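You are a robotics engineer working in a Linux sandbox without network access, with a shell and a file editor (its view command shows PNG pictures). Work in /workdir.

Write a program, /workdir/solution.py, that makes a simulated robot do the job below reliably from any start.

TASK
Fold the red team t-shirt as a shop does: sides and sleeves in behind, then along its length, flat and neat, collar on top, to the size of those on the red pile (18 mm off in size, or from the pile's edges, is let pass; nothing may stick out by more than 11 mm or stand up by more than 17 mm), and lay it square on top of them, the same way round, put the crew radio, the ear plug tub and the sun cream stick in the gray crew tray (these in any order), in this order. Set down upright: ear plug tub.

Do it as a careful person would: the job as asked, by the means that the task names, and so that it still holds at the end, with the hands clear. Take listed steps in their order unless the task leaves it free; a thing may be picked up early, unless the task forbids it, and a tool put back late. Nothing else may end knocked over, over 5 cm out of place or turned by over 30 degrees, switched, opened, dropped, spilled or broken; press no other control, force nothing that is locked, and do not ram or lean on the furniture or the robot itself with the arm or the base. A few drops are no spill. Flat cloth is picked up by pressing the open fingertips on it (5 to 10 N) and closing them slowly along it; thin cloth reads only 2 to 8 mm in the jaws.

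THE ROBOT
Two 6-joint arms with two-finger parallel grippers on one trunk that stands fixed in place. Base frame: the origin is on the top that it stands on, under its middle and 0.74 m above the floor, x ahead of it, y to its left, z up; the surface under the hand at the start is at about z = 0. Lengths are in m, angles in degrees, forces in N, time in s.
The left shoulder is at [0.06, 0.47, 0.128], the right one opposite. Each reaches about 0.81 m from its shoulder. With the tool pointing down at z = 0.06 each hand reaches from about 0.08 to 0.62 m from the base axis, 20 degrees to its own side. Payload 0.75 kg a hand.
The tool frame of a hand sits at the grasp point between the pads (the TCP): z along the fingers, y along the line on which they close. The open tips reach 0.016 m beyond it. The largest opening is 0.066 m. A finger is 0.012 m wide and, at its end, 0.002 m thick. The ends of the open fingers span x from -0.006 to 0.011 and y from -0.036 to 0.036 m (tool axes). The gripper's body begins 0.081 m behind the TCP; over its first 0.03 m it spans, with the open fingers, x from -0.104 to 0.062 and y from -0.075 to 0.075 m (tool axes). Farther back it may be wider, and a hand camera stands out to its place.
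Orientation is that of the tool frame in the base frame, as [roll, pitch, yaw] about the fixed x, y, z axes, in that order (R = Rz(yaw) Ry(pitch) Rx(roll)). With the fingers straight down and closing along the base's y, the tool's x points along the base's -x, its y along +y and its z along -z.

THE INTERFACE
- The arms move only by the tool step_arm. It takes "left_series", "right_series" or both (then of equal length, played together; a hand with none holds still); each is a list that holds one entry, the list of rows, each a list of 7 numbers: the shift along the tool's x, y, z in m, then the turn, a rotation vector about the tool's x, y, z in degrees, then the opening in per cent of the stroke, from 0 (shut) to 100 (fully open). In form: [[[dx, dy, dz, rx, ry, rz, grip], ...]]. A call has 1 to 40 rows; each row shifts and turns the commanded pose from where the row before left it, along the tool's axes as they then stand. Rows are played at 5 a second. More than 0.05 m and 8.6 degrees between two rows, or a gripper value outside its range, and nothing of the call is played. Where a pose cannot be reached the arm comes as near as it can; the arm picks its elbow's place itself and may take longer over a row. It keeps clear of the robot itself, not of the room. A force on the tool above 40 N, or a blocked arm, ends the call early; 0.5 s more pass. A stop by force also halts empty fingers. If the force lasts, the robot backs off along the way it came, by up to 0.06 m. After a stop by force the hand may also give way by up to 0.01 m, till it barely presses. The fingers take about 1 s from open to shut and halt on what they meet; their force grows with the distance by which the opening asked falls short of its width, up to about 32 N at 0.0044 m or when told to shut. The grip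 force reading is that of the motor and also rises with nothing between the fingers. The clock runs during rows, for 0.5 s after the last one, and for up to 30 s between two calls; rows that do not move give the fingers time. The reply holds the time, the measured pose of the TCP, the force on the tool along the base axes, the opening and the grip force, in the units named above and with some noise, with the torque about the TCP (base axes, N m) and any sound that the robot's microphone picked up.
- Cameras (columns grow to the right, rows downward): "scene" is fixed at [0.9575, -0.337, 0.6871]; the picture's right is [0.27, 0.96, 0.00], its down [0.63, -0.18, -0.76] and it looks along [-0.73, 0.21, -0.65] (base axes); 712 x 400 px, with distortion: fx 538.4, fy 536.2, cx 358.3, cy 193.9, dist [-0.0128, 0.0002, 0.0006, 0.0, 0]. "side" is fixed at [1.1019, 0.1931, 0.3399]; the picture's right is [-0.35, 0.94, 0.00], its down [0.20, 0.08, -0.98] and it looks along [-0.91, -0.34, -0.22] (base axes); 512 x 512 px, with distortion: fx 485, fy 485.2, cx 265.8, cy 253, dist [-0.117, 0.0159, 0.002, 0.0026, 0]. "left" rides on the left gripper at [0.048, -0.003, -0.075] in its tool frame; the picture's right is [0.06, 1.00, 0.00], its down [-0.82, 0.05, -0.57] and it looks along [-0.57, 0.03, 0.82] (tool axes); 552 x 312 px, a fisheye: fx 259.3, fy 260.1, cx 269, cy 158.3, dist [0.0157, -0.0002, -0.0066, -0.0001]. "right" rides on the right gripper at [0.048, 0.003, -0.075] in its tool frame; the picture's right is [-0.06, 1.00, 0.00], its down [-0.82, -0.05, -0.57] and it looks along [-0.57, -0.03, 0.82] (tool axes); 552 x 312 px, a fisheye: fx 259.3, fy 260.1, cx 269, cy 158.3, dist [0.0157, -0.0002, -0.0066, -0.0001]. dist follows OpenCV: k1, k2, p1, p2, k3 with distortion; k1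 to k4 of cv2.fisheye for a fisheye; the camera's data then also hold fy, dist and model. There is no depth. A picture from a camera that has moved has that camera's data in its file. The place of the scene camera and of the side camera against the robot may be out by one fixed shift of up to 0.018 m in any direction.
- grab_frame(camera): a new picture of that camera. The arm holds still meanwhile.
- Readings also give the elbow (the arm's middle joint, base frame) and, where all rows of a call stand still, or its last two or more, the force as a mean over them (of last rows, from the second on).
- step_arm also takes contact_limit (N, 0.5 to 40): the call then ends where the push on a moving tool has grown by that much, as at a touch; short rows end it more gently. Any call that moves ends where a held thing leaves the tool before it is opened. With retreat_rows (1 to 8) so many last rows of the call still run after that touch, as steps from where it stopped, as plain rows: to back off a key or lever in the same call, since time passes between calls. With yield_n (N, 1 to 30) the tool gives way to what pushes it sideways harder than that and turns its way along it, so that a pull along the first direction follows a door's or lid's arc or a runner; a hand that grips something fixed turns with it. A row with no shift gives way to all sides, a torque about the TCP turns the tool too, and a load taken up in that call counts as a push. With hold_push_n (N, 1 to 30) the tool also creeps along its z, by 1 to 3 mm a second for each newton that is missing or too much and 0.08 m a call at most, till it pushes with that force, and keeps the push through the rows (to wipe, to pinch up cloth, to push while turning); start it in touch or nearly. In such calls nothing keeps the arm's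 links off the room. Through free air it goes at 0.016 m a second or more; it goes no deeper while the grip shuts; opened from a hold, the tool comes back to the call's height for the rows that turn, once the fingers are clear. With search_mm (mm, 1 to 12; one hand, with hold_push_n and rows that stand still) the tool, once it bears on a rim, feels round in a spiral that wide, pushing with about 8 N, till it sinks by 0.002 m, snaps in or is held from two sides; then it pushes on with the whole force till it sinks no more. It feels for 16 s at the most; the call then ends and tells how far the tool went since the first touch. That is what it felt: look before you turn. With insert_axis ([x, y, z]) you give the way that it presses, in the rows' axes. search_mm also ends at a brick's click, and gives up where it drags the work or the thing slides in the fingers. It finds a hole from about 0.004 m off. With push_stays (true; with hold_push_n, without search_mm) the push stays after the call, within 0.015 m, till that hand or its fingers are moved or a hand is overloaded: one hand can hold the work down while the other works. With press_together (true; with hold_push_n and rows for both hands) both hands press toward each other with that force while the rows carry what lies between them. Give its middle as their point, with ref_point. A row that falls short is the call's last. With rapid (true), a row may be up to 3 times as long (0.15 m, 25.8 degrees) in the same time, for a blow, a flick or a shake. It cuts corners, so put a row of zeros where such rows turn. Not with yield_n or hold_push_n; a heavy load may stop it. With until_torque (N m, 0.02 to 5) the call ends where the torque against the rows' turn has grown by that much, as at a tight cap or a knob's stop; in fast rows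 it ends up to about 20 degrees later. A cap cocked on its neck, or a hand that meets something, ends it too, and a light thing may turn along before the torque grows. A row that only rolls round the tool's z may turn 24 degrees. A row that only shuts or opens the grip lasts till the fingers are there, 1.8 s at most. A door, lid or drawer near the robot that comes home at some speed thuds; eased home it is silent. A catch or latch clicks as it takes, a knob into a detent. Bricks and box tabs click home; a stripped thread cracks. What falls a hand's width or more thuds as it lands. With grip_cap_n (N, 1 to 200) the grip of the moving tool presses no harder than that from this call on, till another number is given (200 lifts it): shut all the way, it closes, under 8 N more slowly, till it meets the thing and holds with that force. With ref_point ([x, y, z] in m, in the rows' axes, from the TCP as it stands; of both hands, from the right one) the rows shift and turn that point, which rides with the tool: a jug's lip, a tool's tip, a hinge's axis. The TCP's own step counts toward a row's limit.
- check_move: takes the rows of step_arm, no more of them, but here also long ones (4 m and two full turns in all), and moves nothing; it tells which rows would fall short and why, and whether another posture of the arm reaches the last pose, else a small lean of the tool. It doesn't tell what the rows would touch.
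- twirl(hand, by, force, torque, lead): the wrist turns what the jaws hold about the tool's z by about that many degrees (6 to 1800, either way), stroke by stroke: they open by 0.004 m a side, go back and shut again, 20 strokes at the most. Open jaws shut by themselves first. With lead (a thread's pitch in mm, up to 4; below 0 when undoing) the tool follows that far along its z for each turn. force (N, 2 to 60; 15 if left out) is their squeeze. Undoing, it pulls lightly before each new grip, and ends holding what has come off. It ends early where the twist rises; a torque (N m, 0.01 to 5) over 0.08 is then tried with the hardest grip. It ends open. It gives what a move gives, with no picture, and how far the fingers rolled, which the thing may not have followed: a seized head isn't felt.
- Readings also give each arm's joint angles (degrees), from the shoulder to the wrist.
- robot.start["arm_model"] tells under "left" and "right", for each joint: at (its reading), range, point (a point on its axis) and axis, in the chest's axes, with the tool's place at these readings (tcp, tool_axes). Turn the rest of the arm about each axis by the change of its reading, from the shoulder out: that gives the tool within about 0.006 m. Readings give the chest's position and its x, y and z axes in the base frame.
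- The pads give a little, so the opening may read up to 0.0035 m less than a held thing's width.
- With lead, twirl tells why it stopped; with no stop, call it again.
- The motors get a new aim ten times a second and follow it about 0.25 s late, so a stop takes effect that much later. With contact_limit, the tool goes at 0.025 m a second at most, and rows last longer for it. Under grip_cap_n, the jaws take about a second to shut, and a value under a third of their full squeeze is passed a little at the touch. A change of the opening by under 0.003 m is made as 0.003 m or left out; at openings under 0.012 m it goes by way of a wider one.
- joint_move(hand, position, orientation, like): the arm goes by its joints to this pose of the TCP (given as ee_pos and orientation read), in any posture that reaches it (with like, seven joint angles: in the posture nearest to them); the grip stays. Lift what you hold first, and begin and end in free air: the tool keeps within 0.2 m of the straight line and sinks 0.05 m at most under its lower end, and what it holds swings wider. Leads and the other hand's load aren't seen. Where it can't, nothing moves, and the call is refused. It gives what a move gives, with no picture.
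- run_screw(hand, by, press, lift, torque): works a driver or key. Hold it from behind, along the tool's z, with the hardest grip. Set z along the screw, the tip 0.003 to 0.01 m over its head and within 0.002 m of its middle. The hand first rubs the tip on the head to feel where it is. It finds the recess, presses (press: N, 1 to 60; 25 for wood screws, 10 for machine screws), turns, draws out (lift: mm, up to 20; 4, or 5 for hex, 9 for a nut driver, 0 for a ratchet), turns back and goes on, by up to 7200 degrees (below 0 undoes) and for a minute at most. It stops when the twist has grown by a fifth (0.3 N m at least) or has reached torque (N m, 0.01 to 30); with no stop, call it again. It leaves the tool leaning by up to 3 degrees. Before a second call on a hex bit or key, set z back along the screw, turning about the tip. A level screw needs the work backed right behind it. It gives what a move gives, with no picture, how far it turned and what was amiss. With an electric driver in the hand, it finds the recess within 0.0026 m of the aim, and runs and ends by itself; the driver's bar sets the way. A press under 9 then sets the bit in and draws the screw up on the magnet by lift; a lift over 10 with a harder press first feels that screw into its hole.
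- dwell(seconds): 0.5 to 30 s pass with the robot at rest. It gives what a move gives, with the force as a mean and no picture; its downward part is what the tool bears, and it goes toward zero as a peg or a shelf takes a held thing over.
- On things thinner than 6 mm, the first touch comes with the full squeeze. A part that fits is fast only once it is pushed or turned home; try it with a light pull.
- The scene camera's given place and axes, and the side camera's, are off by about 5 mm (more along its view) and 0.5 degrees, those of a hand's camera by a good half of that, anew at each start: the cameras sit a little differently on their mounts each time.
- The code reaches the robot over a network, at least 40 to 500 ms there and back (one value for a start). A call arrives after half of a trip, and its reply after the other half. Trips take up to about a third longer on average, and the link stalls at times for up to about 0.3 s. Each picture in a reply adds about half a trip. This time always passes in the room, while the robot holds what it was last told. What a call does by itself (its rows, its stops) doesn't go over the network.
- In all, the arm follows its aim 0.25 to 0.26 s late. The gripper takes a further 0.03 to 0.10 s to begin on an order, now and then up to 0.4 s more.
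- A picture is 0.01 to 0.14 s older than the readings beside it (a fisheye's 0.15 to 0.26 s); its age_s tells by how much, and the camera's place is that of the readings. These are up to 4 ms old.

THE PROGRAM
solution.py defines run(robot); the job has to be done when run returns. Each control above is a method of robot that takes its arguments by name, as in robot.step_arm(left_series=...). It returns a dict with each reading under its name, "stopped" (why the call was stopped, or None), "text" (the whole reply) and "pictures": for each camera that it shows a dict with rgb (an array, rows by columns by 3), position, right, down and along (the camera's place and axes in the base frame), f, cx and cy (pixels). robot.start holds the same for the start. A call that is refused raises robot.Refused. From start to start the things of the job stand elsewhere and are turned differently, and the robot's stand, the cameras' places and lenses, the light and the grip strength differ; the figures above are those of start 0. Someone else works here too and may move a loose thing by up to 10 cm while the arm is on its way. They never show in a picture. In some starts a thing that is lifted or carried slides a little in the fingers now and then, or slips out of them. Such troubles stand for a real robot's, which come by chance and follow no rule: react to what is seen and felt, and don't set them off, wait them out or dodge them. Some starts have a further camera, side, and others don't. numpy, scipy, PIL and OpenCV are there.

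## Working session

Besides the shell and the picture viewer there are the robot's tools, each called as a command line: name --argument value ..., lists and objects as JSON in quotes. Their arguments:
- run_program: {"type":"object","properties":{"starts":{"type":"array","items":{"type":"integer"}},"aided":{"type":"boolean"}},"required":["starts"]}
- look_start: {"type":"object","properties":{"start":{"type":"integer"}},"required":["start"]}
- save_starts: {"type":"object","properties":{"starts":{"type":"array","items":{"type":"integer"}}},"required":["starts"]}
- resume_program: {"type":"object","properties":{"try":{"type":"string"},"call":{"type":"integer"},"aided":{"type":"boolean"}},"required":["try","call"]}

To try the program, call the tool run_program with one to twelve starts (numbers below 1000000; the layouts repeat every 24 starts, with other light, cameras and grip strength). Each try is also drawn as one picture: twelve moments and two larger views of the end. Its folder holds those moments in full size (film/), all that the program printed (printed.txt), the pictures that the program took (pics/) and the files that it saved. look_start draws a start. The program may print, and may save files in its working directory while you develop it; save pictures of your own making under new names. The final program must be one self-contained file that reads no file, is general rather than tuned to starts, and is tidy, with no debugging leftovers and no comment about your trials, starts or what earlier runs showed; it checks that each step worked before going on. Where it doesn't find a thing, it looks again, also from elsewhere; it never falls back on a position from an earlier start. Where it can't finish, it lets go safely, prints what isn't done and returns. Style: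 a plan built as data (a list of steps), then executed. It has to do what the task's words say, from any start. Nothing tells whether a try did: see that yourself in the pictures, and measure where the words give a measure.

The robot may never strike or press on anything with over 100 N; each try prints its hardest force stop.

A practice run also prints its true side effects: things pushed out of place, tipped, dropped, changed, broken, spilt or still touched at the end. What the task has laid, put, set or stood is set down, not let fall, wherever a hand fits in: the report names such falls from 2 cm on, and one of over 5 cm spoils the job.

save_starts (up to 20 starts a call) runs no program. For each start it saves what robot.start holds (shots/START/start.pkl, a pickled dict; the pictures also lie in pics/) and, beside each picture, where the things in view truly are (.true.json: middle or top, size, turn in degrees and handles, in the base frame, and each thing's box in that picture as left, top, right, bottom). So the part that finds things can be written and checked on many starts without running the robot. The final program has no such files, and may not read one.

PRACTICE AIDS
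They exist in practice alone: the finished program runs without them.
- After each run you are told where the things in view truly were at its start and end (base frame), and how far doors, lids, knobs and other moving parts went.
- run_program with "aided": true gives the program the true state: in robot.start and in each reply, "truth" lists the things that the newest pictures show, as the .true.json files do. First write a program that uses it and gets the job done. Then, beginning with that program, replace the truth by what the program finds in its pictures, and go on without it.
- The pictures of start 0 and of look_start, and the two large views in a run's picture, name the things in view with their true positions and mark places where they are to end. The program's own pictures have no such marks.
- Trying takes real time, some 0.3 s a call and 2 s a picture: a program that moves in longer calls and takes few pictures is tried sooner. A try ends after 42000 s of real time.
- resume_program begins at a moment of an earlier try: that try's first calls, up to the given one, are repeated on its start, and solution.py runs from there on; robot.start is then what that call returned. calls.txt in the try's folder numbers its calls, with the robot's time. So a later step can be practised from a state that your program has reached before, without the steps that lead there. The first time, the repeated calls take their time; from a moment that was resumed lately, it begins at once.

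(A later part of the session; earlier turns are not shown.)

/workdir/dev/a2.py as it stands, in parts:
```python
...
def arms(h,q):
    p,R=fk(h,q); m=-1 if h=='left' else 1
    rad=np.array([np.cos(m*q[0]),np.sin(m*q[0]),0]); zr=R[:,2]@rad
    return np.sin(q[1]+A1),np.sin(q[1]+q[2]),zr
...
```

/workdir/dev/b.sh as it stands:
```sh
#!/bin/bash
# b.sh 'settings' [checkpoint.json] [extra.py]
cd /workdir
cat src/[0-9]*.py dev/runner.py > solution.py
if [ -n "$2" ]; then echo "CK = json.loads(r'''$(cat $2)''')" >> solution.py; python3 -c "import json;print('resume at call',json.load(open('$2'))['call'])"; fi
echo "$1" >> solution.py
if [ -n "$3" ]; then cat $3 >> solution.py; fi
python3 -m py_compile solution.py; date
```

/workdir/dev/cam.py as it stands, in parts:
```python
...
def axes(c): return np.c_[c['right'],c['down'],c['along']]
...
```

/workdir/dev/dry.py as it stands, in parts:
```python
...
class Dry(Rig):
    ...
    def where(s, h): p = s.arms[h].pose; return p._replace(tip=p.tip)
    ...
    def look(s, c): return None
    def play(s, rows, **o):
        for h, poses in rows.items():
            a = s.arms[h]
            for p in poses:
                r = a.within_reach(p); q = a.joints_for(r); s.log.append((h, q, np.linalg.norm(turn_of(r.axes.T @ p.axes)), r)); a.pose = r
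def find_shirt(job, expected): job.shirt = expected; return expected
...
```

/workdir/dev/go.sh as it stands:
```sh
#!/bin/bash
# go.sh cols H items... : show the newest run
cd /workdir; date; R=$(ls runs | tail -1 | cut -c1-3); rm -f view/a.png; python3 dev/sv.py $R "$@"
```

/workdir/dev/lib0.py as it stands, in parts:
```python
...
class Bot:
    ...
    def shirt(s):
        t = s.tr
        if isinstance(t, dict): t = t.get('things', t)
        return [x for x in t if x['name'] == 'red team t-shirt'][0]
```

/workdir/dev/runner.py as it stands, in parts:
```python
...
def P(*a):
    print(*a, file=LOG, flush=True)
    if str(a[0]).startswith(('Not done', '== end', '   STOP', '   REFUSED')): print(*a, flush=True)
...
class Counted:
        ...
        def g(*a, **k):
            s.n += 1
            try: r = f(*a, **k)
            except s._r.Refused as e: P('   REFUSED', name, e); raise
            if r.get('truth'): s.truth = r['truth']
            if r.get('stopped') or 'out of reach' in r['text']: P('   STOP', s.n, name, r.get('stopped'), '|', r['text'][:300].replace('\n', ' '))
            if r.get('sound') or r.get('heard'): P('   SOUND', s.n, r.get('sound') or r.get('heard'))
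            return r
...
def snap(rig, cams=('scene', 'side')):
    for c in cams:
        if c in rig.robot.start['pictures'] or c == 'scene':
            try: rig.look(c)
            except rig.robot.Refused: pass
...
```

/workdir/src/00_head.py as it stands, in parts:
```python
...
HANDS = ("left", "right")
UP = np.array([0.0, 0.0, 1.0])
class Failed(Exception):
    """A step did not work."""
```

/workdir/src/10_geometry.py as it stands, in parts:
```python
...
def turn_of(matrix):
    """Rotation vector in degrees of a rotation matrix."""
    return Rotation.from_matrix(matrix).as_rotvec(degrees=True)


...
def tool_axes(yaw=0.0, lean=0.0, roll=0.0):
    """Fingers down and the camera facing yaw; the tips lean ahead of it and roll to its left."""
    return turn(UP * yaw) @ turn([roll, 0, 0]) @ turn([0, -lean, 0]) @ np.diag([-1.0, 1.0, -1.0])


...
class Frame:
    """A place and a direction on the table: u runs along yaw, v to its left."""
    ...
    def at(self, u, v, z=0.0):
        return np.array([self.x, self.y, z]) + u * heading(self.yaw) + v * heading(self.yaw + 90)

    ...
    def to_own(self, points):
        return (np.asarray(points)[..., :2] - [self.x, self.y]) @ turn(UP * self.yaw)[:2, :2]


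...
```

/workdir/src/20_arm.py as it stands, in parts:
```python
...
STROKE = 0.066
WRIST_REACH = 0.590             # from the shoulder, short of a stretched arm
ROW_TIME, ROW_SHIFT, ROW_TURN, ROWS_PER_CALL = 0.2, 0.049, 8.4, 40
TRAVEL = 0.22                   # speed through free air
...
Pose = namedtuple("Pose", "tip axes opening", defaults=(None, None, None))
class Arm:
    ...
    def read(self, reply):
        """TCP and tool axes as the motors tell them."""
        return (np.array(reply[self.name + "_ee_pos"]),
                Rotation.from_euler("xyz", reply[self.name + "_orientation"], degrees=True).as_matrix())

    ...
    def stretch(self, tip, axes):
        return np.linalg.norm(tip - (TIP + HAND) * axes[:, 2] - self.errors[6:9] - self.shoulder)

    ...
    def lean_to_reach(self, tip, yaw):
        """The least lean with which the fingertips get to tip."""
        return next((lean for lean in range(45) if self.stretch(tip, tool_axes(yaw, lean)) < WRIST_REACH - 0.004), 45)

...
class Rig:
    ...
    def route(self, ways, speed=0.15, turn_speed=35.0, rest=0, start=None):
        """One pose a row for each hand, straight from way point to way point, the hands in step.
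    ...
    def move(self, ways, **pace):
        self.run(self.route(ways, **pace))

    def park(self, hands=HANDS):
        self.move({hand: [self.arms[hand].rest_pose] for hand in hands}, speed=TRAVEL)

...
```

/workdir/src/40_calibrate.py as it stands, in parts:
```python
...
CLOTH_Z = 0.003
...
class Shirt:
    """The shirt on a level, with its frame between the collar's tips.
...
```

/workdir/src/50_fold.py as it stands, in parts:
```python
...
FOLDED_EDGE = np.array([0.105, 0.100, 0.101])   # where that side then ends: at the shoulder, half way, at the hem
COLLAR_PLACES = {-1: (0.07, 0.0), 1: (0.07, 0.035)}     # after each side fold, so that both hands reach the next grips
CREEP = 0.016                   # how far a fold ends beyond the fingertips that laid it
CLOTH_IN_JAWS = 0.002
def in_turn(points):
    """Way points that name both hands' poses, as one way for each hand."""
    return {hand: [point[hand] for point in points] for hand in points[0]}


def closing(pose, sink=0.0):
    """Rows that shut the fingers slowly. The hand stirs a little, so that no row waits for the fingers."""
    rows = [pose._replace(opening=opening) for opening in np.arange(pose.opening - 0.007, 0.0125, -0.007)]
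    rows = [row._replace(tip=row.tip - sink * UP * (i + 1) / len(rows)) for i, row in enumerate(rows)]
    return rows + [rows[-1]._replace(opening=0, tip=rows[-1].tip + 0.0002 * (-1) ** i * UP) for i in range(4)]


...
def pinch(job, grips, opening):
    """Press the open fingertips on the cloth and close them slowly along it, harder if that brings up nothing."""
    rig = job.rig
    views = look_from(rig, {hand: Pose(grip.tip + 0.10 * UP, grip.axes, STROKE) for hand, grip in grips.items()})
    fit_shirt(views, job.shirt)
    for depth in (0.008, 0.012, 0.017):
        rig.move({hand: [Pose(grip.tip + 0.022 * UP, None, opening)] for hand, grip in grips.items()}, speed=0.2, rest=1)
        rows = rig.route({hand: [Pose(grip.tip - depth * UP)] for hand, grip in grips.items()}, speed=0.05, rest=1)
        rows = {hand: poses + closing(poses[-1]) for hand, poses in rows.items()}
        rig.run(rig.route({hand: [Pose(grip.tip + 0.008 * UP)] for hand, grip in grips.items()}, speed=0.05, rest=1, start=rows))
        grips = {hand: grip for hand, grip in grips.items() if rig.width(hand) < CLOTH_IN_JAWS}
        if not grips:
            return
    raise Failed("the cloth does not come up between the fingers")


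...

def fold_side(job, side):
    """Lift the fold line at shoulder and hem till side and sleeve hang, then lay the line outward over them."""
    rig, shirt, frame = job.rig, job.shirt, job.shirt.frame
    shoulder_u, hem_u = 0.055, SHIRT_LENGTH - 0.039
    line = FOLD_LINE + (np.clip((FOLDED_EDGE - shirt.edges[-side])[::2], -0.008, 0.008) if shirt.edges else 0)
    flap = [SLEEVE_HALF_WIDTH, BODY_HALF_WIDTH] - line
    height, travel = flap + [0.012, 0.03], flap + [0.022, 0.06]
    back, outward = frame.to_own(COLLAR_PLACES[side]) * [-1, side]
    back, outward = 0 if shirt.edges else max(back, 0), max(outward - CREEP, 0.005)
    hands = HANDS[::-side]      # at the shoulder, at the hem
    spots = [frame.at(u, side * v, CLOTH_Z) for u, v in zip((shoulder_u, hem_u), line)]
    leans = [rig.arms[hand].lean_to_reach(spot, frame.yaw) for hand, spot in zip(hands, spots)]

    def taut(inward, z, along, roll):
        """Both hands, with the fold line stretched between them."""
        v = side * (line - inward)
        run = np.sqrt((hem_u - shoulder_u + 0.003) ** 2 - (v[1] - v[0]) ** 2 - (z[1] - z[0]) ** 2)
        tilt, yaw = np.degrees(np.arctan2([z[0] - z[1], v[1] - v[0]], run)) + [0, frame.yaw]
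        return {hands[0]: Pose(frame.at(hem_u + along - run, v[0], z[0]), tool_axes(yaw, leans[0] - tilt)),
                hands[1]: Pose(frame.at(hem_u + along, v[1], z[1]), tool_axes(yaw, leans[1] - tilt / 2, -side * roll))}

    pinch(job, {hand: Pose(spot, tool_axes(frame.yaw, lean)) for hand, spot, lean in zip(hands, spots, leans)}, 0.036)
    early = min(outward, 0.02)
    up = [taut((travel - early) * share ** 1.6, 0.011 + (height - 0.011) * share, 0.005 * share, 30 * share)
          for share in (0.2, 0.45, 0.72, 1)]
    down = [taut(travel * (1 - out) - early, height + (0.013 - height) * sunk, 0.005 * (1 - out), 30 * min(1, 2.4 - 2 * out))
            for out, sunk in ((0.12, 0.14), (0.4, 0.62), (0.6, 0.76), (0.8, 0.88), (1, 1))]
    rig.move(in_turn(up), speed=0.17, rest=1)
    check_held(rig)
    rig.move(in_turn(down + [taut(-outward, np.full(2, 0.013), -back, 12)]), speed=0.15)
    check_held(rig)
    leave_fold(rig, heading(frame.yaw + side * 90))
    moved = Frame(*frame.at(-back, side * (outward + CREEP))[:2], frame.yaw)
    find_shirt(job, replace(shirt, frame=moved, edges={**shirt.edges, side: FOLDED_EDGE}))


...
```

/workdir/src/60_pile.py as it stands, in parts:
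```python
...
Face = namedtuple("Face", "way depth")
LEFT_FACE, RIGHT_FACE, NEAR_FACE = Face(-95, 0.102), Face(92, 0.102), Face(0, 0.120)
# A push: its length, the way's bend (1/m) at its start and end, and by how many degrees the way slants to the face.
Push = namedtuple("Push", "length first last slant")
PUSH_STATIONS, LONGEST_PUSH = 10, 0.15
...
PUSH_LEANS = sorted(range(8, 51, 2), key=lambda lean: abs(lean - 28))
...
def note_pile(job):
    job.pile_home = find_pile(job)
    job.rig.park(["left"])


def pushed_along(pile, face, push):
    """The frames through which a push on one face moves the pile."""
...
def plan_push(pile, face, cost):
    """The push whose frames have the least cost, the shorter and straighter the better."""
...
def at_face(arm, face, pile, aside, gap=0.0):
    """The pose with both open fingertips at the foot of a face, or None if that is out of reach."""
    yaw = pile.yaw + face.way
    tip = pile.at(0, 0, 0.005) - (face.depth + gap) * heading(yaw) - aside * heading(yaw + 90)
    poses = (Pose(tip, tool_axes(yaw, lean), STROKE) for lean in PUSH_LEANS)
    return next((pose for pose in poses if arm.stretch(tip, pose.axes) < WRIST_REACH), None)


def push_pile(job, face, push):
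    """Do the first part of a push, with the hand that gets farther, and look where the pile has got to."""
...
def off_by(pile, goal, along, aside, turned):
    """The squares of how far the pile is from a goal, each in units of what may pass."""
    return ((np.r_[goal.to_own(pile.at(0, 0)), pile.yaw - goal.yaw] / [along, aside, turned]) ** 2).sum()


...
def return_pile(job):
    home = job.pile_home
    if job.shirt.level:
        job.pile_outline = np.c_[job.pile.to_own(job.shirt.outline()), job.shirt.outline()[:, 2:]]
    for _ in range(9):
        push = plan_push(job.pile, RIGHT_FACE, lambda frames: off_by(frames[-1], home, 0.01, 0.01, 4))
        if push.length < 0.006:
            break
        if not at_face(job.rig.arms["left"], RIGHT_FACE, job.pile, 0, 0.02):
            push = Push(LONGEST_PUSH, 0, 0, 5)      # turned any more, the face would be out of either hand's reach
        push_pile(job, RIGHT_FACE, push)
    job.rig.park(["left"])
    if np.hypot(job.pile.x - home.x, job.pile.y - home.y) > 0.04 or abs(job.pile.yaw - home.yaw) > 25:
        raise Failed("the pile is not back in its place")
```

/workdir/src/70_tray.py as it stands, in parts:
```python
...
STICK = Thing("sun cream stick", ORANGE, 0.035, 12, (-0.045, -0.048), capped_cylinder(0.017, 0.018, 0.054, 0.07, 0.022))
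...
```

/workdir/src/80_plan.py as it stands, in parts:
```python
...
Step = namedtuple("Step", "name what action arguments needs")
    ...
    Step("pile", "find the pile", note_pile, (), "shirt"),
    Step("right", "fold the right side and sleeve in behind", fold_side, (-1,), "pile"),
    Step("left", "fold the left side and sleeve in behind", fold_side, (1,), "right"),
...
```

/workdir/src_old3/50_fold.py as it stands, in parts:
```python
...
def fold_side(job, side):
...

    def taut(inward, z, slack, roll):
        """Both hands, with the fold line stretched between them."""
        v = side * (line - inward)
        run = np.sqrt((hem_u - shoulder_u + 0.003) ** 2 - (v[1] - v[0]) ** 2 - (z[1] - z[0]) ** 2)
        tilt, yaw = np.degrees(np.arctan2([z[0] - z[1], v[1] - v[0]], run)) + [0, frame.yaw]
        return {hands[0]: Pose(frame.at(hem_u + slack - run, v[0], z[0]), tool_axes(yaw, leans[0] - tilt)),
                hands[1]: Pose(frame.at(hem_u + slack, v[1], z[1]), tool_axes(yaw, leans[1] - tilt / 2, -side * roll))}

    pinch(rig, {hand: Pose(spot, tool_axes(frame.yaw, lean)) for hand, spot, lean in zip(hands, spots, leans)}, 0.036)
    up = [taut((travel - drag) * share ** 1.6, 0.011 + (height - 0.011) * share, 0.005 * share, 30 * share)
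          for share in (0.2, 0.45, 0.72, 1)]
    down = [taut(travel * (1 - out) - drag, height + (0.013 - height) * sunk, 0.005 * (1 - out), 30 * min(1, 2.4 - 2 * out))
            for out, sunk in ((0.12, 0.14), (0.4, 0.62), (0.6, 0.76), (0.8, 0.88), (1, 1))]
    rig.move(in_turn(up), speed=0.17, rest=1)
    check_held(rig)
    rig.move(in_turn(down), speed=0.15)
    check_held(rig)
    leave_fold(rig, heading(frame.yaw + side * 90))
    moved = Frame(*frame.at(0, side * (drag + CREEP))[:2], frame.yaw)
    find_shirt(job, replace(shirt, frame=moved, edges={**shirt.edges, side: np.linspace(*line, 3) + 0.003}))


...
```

```bash
cd /workdir && python3 - <<'E'
p='src/50_fold.py'; s=open(p).read()
s=s.replace('''COLLAR_PLACES = {-1: (0.07, 0.0), 1: (0.07, 0.035)}     # after each side fold, so that both hands reach the next grips
''','''COLLAR_X = 0.07                 # as near as the hands can work beside the trunk
AXIS_Y = {-1: 0.0, 1: 0.035}    # after each side fold, so that both hands reach the next grips
''')
s=s.replace('''    back, outward = frame.to_own(COLLAR_PLACES[side]) * [-1, side]
    back, outward = 0 if shirt.edges else max(back, 0), max(outward - CREEP, 0.005)
''','''    drag = max(side * (AXIS_Y[side] - frame.y) - CREEP, 0.005)
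''')
s=s.replace('''    early = min(outward, 0.02)
''','')
s=s.replace('(travel - early)','(travel - drag)').replace('(1 - out) - early','(1 - out) - drag')
s=s.replace("in_turn(down + [taut(-outward, np.full(2, 0.013), -back, 12)])","in_turn(down)")
s=s.replace("frame.at(-back, side * (outward + CREEP))","frame.at(0, side * (drag + CREEP))")
s=s.replace('def taut(inward, z, along, roll)','def taut(inward, z, slack, roll)').replace('hem_u + along','hem_u + slack')
s=s.replace('''def fold_side(job, side):''','''def draw_near(job):
    """Slide the open shirt toward the robot under the fingertips, to leave room for the pile beyond it."""
    rig = job.rig
    for _ in range(3):
        frame = job.shirt.frame
        back = frame.x - COLLAR_X
        if back < 0.012:
            return
        way = [{hand: Pose(frame.at(0.12 - along, 0.12 * arm.side, z), tool_axes(frame.yaw), STROKE) for hand, arm in rig.arms.items()}
               for along, z in ((0, 0.1), (0, 0.02), (0, -0.003), (back, -0.003), (back, 0.02), (back, 0.1))]
        rig.move(in_turn(way[:2]), speed=TRAVEL)
        rig.move(in_turn(way[2:5]), speed=0.06)
        rig.move(in_turn(way[5:]), speed=TRAVEL)
        find_shirt(job, Shirt(Frame(*frame.at(-back, 0)[:2], frame.yaw)))
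    raise Failed("the shirt does not slide")


def fold_side(job, side):''')
open(p,'w').write(s)

p='src/60_pile.py'; s=open(p).read()
s=s.replace("LEFT_FACE, RIGHT_FACE, NEAR_FACE = Face(-95, 0.102), Face(92, 0.102), Face(0, 0.120)","LEFT_FACE, RIGHT_FACE, NEAR_FACE, FAR_FACE = Face(-95, 0.102), Face(92, 0.102), Face(0, 0.122), Face(178, 0.117)")
s=s.replace("    poses = (Pose(tip, tool_axes(yaw, lean), STROKE) for lean in PUSH_LEANS)","    poses = (Pose(tip, tool_axes(yaw - 180, -lean) if face is FAR_FACE else tool_axes(yaw, lean), STROKE) for lean in PUSH_LEANS)")
a=s.index("    for _ in range(9):\n        push = plan_push(job.pile, RIGHT_FACE"); b=s.index('    job.rig.park(["left"])\n    if np.hypot(job.pile.x - home.x')
s=s[:a]+'''
    def cost(frames):
        return off_by(frames[-1], home, 0.01, 0.01, 4)

    for _ in range(10):
        if cost([job.pile]) < 1:
            break
        if not at_face(job.rig.arms["left"], RIGHT_FACE, job.pile, 0, 0.02):
            face, push = RIGHT_FACE, Push(LONGEST_PUSH, 0, 0, 5)    # unturned, the face comes within the left hand's reach
        else:
            choices = [(face, plan_push(job.pile, face, cost)) for face in (RIGHT_FACE, FAR_FACE, LEFT_FACE)]
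            face, push = min(choices, key=lambda choice: cost(pushed_along(job.pile, *choice)))
        if push.length < 0.006:
            break
        push_pile(job, face, push)
'''+s[b:]
open(p,'w').write(s)
p='src/80_plan.py'; s=open(p).read()
s=s.replace('''    Step("right", "fold the right side and sleeve in behind", fold_side, (-1,), "pile"),''','''    Step("near", "draw the shirt near", draw_near, (), "pile"),
    Step("right", "fold the right side and sleeve in behind", fold_side, (-1,), "near"),''')
open(p,'w').write(s)
E
python3 dev/dry.py 0 8 9 13 14 16 23 2>&1 | cut -c1-260
```

```text
0 x0 0.077 y 0.10 pile(0.330,0.530,27) pkg(0.087,0.035); 
    fetch(0.33,0.53,27)(0.40,0.40,20)(0.42,0.32,5)(0.48,0.33,4)(0.48,0.18,3)(0.48,0.04,0); 
    return(0.46,0.18,0)(0.45,0.21,0)(0.42,0.36,16)(0.35,0.49,25)(0.33,0.53,27)
8 x0 0.077 y 0.05 pile(0.359,0.476,-20) pkg(0.087,0.035); 
    fetch(0.36,0.48,-20)(0.35,0.33,4)(0.48,0.33,4)(0.48,0.18,3)(0.48,0.04,0); 
    return(0.46,0.18,0)(0.45,0.21,0)(0.41,0.36,10)(0.39,0.48,-12)(0.36,0.49,-19)(0.36,0.48,-20)
9 x0 0.127 y 0.10 pile(0.370,0.530,-18) pkg(0.080,0.035); 
    fetch(0.37,0.53,-18)(0.36,0.38,4)(0.37,0.32,5)(0.48,0.33,4)(0.47,0.18,3)(0.47,0.04,0); 
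    return(0.45,0.18,0)(0.45,0.21,0)(0.41,0.36,9)(0.38,0.50,-9)(0.38,0.53,-15)(0.37,0.53,-17)
13 x0 0.127 y 0.05 pile(0.477,0.426,-3) pkg(0.080,0.035); 
    fetch(0.48,0.43,-3)(0.47,0.32,4)(0.47,0.17,3)(0.47,0.04,0); 
    return(0.45,0.18,0)(0.45,0.21,0)(0.47,0.36,-5)(0.48,0.43,-3)
14 x0 0.077 y 0.00 pile(0.350,0.420,5) pkg(0.087,0.035); 
    fetch(0.35,0.42,5)(0.37,0.32,5)(0.48,0.33,4)(0.48,0.18,3)(0.48,0.04,0); 
    return(0.46,0.18,0)(0.45,0.21,0)(0.40,0.35,16)(0.37,0.43,8)(0.35,0.42,5)
16 x0 0.077 y 0.05 pile(0.380,0.485,-17) pkg(0.087,0.035); 
    fetch(0.38,0.48,-17)(0.37,0.34,4)(0.48,0.33,4)(0.48,0.18,3)(0.48,0.04,0); 
    return(0.46,0.18,0)(0.45,0.21,0)(0.41,0.36,8)(0.40,0.49,-13)(0.38,0.49,-16)
23 x0 0.127 y 0.10 pile(0.429,0.519,15) pkg(0.080,0.035); 
    fetch(0.43,0.52,15)(0.46,0.37,8)(0.46,0.32,4)(0.48,0.33,4)(0.47,0.18,3)(0.47,0.04,0); 
    return(0.45,0.18,0)(0.45,0.21,0)(0.45,0.36,3)(0.43,0.51,14)
```

```bash
cd /workdir
dev/b.sh "STOP='tray'"
```

```text
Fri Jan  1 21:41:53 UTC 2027
```

run_program --starts '[105]' --aided true

```text
start 105: the program ran to its end; ended at 134 s after 88 calls; force stops 0; side effects: none; picture: runs/045_start105/film.png
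truly, at the start (base frame, m): red team t-shirt middle [0.371, 0.1, 0.002], its own corners (two of the hem, then the upper outer ends) [[0.631, -0.082, 0.002], [0.631, 0.282, 0.003], [0.244, 0.374, 0.003], [0.244, -0.174, 0.003]], the middle of its top edge [0.147, 0.1, 0.002], 100% lying open; crew radio middle [0.572, -0.193, 0.015], turned 92.0 degrees; gray crew tray top [0.385, -0.3, 0.004], turned 90.0 degrees; ear plug tub middle [0.528, -0.337, 0.023], turned 80.0 degrees; sun cream stick middle [0.548, -0.406, 0.035], turned 70.0 degrees; gray crew tray middle [0.385, -0.3, 0.015], turned 90.0 degrees
truly, at the end (base frame, m): red team t-shirt middle [0.307, 0.054, 0.005], its own corners (two of the hem, then the upper outer ends) [[0.553, -0.001, 0.002], [0.571, 0.155, 0.013], [0.211, 0.3, 0.002], [0.158, 0.027, 0.001]], the middle of its top edge [0.085, 0.045, 0.002], 73% lying open; crew radio middle [0.572, -0.193, 0.015], turned 92.0 degrees; gray crew tray top [0.385, -0.3, 0.004], turned 90.0 degrees; ear plug tub middle [0.528, -0.337, 0.023], turned 80.0 degrees; sun cream stick middle [0.548, -0.406, 0.035], turned 70.0 degrees; gray crew tray middle [0.385, -0.3, 0.015], turned 90.0 degrees; folded team t-shirt middle [0.359, 0.529, 0.031], turned 73.0 degrees; folded team t-shirt middle [0.36, 0.527, 0.01], turned 71.0 degrees
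   STOP 77 step_arm stopped in row 16 (right hand): the held thing left the tool; the commanded pose is now the measured one | time_s: 121.2 left_ee_pos: [0.5274, 0.1071, 0.0232] left_orientation: [179.7, 12.9, 179.0] left_ft_force: [0.7, 0.3, 0.8] left_wrist_torque: [0.09, 0.04, -0.02] left_width: 0.0033 left_grip_force: 28.1 left_joint angles: [40.6, 48.6, 0.0, 53.7, -9.0, 68.2, 42.3] left_elbow: [0.2611, 0.2979, 0.282] r
Not done: fold the left side and sleeve in behind (the move ended early: stopped in row 16 (right hand): the held thing left the tool; the commanded pose is now the measured one)
== end t=134 real=383 call=88
```

```bash
cd /workdir && grep -v "TRUE \(crew\|ear\|sun\|gray\)\|push_pile\|shirt guess" runs/045_start105/log.txt | cut -c1-180 | sed '/== stick/q'; B=0.03,0.68,-0.3,0.62 CR=0.05 dev/go.sh 4 280 near:0,1 right:2,3 left:2,3 length:2,3 lay:4,5,6 return:0,5,6
```

```text
== shirt t=0 real=0 call=0
   match (140,90,0.0) 0.90
   open shirt (136,99,-0.5) len 504 skew 0 
== pile t=57 real=54 call=43
   match (370,525,-15.0) 0.66
   pile guess (370,525,-15.0) fit (370,525,-17.3) misfit 1.1 seen 0.94 [view 1]
== near t=64 real=59 call=48
   draw_near #49 t=66.3 l [258, 220, 21] e[0, 2, 1] F[0, -1, 2] w66.0 | r [257, -20, 22] e[2, 2, 2] F[0, 1, 3] w66.0
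   draw_near #50 t=68.9 l [190, 220, 20] e[-1, 2, 0] F[0, 0, -5] w66.0 | r [189, -22, 19] e[0, -1, -1] F[0, 1, -4] w66.0
   shirt fit   (77,98,-0.6) len 501 skew -0  misfit 0.8 seen 0.69 [view 1]
   TRUE shirt corners [[570, 280, 3], [184, 369, 1], [182, -173, 1], [568, -85, 2]] own [[568, -85, 2], [570, 280, 3], [184, 369, 1], [182, -173, 1]] neck [87, 100, 2] top 0.007
   TRUE folded team t-shirt [359, 529, 31] 73.0 0
   TRUE folded team t-shirt [360, 527, 10] 71.0 0
== right t=74 real=88 call=56
   shirt fit   (76,99,-0.7) len 502 skew 0  misfit 0.3 seen 0.50 [view 1]
   pinch #60 t=79.7 l [130, -9, 25] e[-1, -2, 0] F[1, -2, 3] w36.1 | r [542, 5, 27] e[1, -1, 2] F[1, 2, 2] w36.1
   pinch #61 t=88.9 l [130, -7, 11] e[-1, 1, 0] F[0, 0, -4] w3.3 | r [541, 5, 11] e[0, -1, 0] F[2, 2, -5] w4.4
   fold_side #62 t=91.6 l [141, 113, 191] e[0, 1, -1] F[2, -7, 1] w3.3 | r [546, 77, 125] e[0, 0, 1] F[6, 7, -2] w4.2
   fold_side #63 t=94.6 l [129, -88, 12] e[1, 2, -1] F[-1, 13, 0] w3.3 | r [537, -75, 14] e[-2, 2, 1] F[6, 7, -3] w4.4
   shirt fit   (70,3,-0.2) len 503 skew -3 -1:[106, 89, 84] misfit 1.0 seen 0.81 [view 3]
   TRUE shirt corners [[563, 187, 5], [175, 277, 2], [101, -99, 13], [560, -82, 10]] own [[558, 6, 2], [563, 187, 5], [175, 277, 2], [158, 2, 1]] neck [86, 1, 2] top 0.021
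   TRUE folded team t-shirt [359, 529, 31] 73.0 0
   TRUE folded team t-shirt [360, 527, 10] 71.0 0
== left t=104 real=259 call=70
   shirt fit   (71,3,-0.1) len 501 skew -1 -1:[117, 93, 90] misfit 0.9 seen 0.62 [view 1]
   pinch #74 t=109.7 r [125, 106, 27] e[-1, -1, 2] F[0, 1, 3] w36.1 | l [534, 97, 26] e[-2, 0, 1] F[1, -1, 3] w36.1
   pinch #75 t=115.0 r [125, 107, 11] e[0, 0, 0] F[-1, 0, -4] w0.0 | l [535, 98, 10] e[-1, 1, -1] F[3, -2, -4] w0.0
   pinch #76 t=116.0 r [126, 106, 24] e[0, -1, -1] F[0, 2, -4] w36.1 | l [535, 99, 25] e[0, 1, 0] F[1, 0, -4] w36.1
   STOP 77 step_arm stopped in row 16 (right hand): the held thing left the tool; the commanded pose is now the measured one | time_s: 121.2 left_ee_pos: [0.5274, 0.1071, 0.0232] l
   pinch #77 t=121.2 r [126, 108, 13] e[0, 0, 0] F[0, -5, -1] w0.0 | l [534, 98, 9] e[0, 0, 0] F[1, 0, 1] w3.3
Not done: fold the left side and sleeve in behind (the move ended early: stopped in row 16 (right hand): the held thing left the tool; the commanded pose is now the measured one)
   run #80 t=122.5 l [534, 98, 9] e[0, 0, -1] F[-4, 2, -2] w3.3
   raise_hand #81 t=124.3 l [534, 99, 9] e[0, 1, -1] F[3, -2, 0] w21.3
   raise_hand #84 t=129.6 r [126, 108, 13] e[0, 0, 0] F[0, 4, 0] w18.0
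   TRUE shirt corners [[211, 300, 2], [93, -61, 7], [552, -84, 14], [571, 155, 13]] own [[553, -1, 2], [571, 155, 13], [211, 300, 2], [158, 27, 1]] neck [85, 45, 2] top 0.022
   TRUE folded team t-shirt [359, 529, 31] 73.0 0
   TRUE folded team t-shirt [360, 527, 10] 71.0 0
== end t=134 real=383 call=88
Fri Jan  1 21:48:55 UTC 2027Traceback (most recent call last):
  File "/workdir/dev/sv.py", line 12, in <module>
    p=it.split(':'); vs=pickle.load(open(f'{d}/{p[0]}.pkl','rb'))
                                    ~~~~^^^^^^^^^^^^^^^^^^^^^^^^
FileNotFoundError: [Errno 2] No such file or directory: 'runs/045_start105/length.pkl'
```

View /workdir/view/a.png

```text
The path /workdir/view/a.png does not exist. Please provide a valid path.
```

```bash
cd /workdir && B=0.03,0.68,-0.3,0.42 CR=0.05 dev/go.sh 4 300 near right left; grep -n "" runs/045_start105/calls.txt | sed -n 72,84p | cut -c1-200
```

```text
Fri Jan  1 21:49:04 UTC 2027
72:72 108.2 s grab_frame
73:73 108.4 s grab_frame
74:74 109.7 s step_arm
75:75 115.0 s step_arm
76:76 116.0 s step_arm
77:77 121.2 s step_arm
78:78 121.3 s grab_frame
79:79 121.5 s grab_frame
80:80 122.5 s step_arm
81:81 124.3 s step_arm
82:82 125.9 s step_arm
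83:83 128.2 s joint_move
84:84 129.6 s step_arm
```

View /workdir/view/a.png

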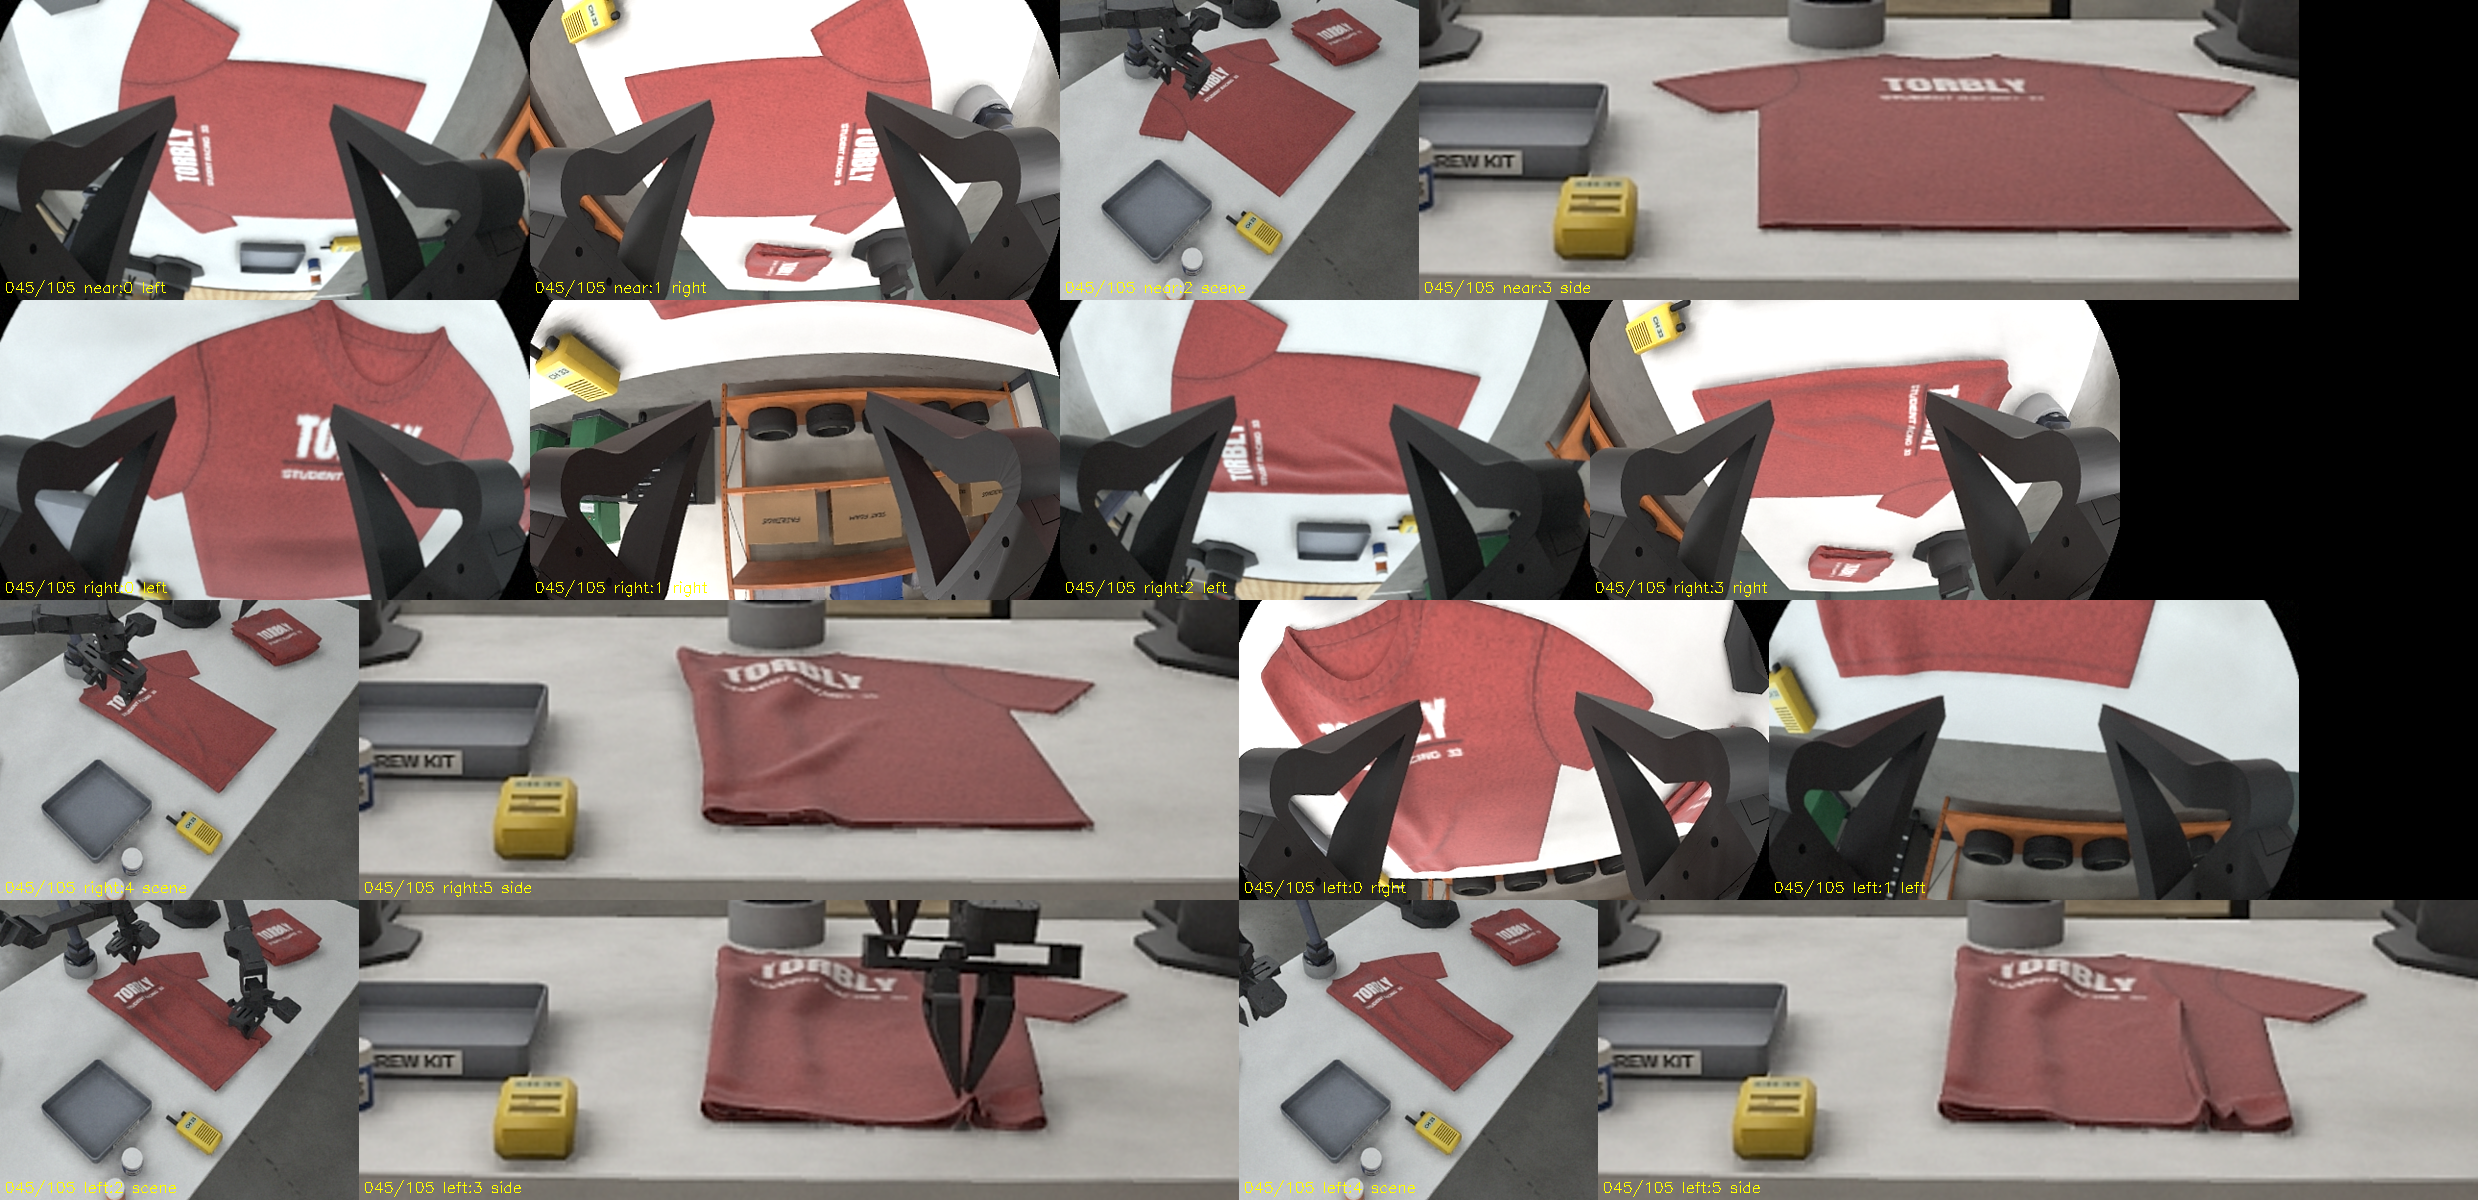

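```bash
cd /workdir && cat > /tmp/x2.py <<'E'
def probe(job):
    rig, frame = job.rig, job.shirt.frame
    spots = {'right': frame.at(0.055, 0.104, CLOTH_Z), 'left': frame.at(0.4646, 0.096, CLOTH_Z)}
    grips = {h: Pose(s, tool_axes(frame.yaw, rig.arms[h].lean_to_reach(s, frame.yaw))) for h, s in spots.items()}
    rig.move({h: [Pose(g.tip + 0.10 * UP, g.axes, 0.036)] for h, g in grips.items()}, speed=TRAVEL)
    rig.move({h: [Pose(g.tip + 0.022 * UP)] for h, g in grips.items()}, speed=0.2, rest=1)
    for d in (-0.004, 0.002, 0.008, 0.014, 0.020):
        rig.move({h: [Pose(g.tip - d * UP)] for h, g in grips.items()}, speed=0.05, rest=2)
        for h in grips:
            w = rig.where(h); P('     ', d, h, 'z %.1f' % (w.tip[2] * 1e3), 'tilt', np.round(turn_of(w.axes @ grips[h].axes.T), 1), rig.reply[h + '_ft_force'], rig.reply[h + '_wrist_torque'])
    rig.move({h: [Pose(g.tip - 0.014 * UP)] for h, g in grips.items()}, speed=0.05)
    rows = {h: closing(rig.arms[h].pose) for h in grips}
    rig.play(rows)
    rig.play(rig.route({h: [Pose(g.tip + 0.02 * UP)] for h, g in grips.items()}, speed=0.05, rest=1))
    for h in HANDS: rig.look(h)
    snap(rig)
    for h in HANDS: P(h, rig.arms[h].errors)
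PLAN = [Step('probe', 'probe', probe, (), None)]
E
dev/b.sh "STOP='probe'; SNAP=False" runs/045_start105/ck_right.json /tmp/x2.py
```

```text
resume at call 70
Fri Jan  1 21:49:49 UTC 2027
```

resume_program --try "045_start105" --call 70 --aided true

```text
start 105: the program ran to its end; ended at 135 s after 14 calls; force stops 0; side effects: none; picture: runs/046_start105/film.png
truly, at the start (base frame, m): red team t-shirt middle [0.371, 0.1, 0.002], its own corners (two of the hem, then the upper outer ends) [[0.631, -0.082, 0.002], [0.631, 0.282, 0.003], [0.244, 0.374, 0.003], [0.244, -0.174, 0.003]], the middle of its top edge [0.147, 0.1, 0.002], 100% lying open; crew radio middle [0.572, -0.193, 0.015], turned 92.0 degrees; gray crew tray top [0.385, -0.3, 0.004], turned 90.0 degrees; ear plug tub middle [0.528, -0.337, 0.023], turned 80.0 degrees; sun cream stick middle [0.548, -0.406, 0.035], turned 70.0 degrees; gray crew tray middle [0.385, -0.3, 0.015], turned 90.0 degrees
truly, at the end (base frame, m): red team t-shirt middle [0.304, 0.043, 0.005], its own corners (two of the hem, then the upper outer ends) [[0.555, 0.001, 0.002], [0.57, 0.173, 0.004], [0.189, 0.286, 0.002], [0.158, 0.01, 0.001]], the middle of its top edge [0.085, 0.019, 0.002], 76% lying open; crew radio middle [0.572, -0.193, 0.015], turned 92.0 degrees; gray crew tray top [0.385, -0.3, 0.004], turned 90.0 degrees; ear plug tub middle [0.528, -0.337, 0.023], turned 80.0 degrees; sun cream stick middle [0.548, -0.406, 0.035], turned 70.0 degrees; gray crew tray middle [0.385, -0.3, 0.015], turned 90.0 degrees
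== end t=134 real=564 call=84
```

```bash
cd /workdir && cut -c1-180 runs/046_start105/log.txt; B=0.03,0.68,-0.3,0.42 CR=0.05 dev/go.sh 2 400 probe
```

```text
== probe t=104 real=282 call=70
   probe #72 t=109.1 r [124, 106, 27] e[-1, -1, 2] F[0, 1, 2] w36.1 | l [534, 97, 27] e[-1, 0, 2] F[0, 0, 3] w36.1
   probe #73 t=110.5 r [124, 107, 8] e[-1, 0, 1] F[-1, 3, 4] w35.9 | l [534, 96, 8] e[-1, -1, 1] F[1, -1, 2] w36.1
      -0.004 right z 7.7 tilt [ 5.3 -0.6  1. ] [-0.7, 3.4, 3.5] [-0.17, 0.08, -0.03]
      -0.004 left z 8.4 tilt [-3.  -3.7 -0.4] [1.4, -1.0, 2.1] [0.07, 0.15, 0.04]
   probe #74 t=111.7 r [125, 108, 7] e[-1, 2, 6] F[1, 5, 11] w36.3 | l [535, 96, 5] e[0, -1, 4] F[3, -3, 8] w36.1
      0.002 right z 6.7 tilt [ 5.7 -0.7  1.2] [0.6, 5.4, 11.4] [-0.43, 0.15, -0.03]
      0.002 left z 5.1 tilt [-3.1 -4.  -0.4] [3.2, -2.6, 8.1] [0.17, 0.27, 0.05]
   probe #75 t=112.9 r [125, 111, 7] e[-1, 4, 12] F[0, 5, 16] w36.3 | l [537, 94, 5] e[2, -3, 10] F[4, -3, 14] w36.3
      0.008 right z 6.9 tilt [ 6.2 -0.9  1.3] [0.4, 4.8, 15.7] [-0.55, 0.14, -0.03]
      0.008 left z 5.1 tilt [-3.4 -4.6 -0.5] [3.8, -3.3, 13.5] [0.29, 0.28, 0.07]
   probe #76 t=114.2 r [125, 112, 7] e[0, 5, 18] F[-1, 3, 19] w36.3 | l [538, 94, 5] e[2, -3, 16] F[4, -4, 17] w36.3
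      0.014 right z 7.1 tilt [ 6.8 -1.1  1.5] [-0.8, 3.4, 19.3] [-0.57, 0.18, -0.01]
      0.014 left z 5.3 tilt [-3.7 -5.1 -0.6] [4.1, -4.2, 16.8] [0.33, 0.3, 0.12]
   probe #77 t=115.4 r [125, 113, 7] e[0, 7, 24] F[0, -6, 21] w36.5 | l [540, 93, 6] e[4, -4, 23] F[-2, 0, 19] w36.3
      0.02 right z 7.2 tilt [ 7.3 -1.2  1.6] [-0.4, -5.6, 21.0] [-0.65, 0.18, -0.02]
      0.02 left z 5.6 tilt [-4.  -5.6 -0.6] [-1.5, -0.3, 19.2] [0.37, 0.19, 0.08]
   probe #78 t=116.2 r [126, 112, 8] e[0, 5, 19] F[0, -4, 3] w35.6 | l [539, 93, 6] e[3, -4, 17] F[0, 0, 3] w35.6
   run #79 t=132.9 r [125, 111, 6] e[-1, 4, 17] F[-1, -6, 2] w0.0 | l [538, 95, 6] e[3, -2, 17] F[5, -4, 1] w0.2
   run #80 t=134.5 r [125, 107, 22] e[-1, 0, -1] F[0, 4, -5] w0.0 | l [534, 98, 23] e[-1, 1, 0] F[1, 0, -6] w0.2
left [ 0.0166 -0.002  -0.8637 -1.6399 -1.3611 -0.2093 -0.0002  0.0012 -0.0037  0.0001  0.0029 -0.0029  0.312  -0.1956 -0.0593]
right [-0.4514  0.0001  0.2299  0.1426 -0.6409 -1.6523  0.0014 -0.0016  0.0014 -0.0029  0.0009 -0.0051  0.5702  0.1442 -0.0191]
== end t=134 real=564 call=84
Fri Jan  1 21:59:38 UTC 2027
```

View /workdir/view/a.png

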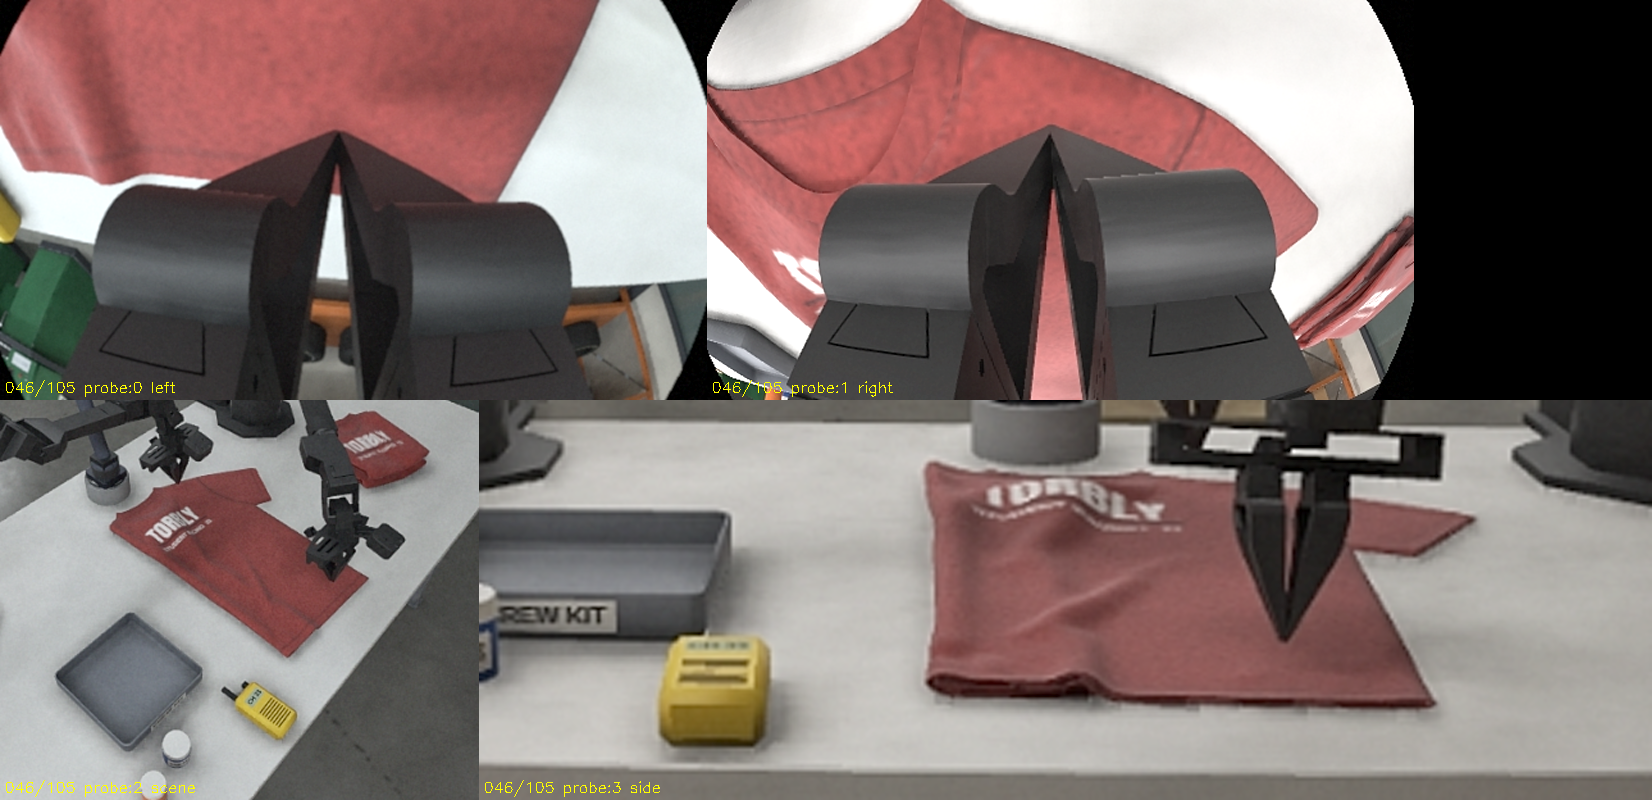

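```bash
cd /workdir
python3 - <<'E'
p='src/50_fold.py'; s=open(p).read()
s=s.replace("for depth in (0.008, 0.012, 0.017):\n        rig.move({hand: [Pose(grip.tip + 0.022 * UP, None, opening)]","for depth in (0.006, 0.010, 0.015):\n        rig.move({hand: [Pose(grip.tip + 0.022 * UP, grip.axes, opening)]")
s=s.replace("[Pose(grip.tip - depth * UP)]","[Pose(grip.tip - depth * UP, grip.axes)]")
s=s.replace("AXIS_Y = {-1: 0.0, 1: 0.035}   ","AXIS_Y = {-1: -0.008, 1: 0.03} ")
s=s.replace("for hand, spot, lean in zip(hands, spots, leans)}, 0.036)","for hand, spot, lean in zip(hands, spots, leans)}, 0.04)")
open(p,'w').write(s)
p='src/20_arm.py'; s=open(p).read()
s=s.replace("WRIST_REACH = 0.590 ","WRIST_REACH = 0.594 ")
s=s.replace("return next((lean for lean in range(45) if self.stretch(tip, tool_axes(yaw, lean)) < WRIST_REACH - 0.004), 45)","return min(range(46), key=lambda lean: max(self.stretch(tip, tool_axes(yaw, lean)), WRIST_REACH - 0.008))")
s=s.replace("The least lean with which the fingertips get to tip.","The least lean with which the fingertips get to tip, or else come nearest.")
open(p,'w').write(s)
E
dev/b.sh "STOP='tray'" runs/045_start105/ck_near.json
```

```text
resume at call 56
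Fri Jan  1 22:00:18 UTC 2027
```

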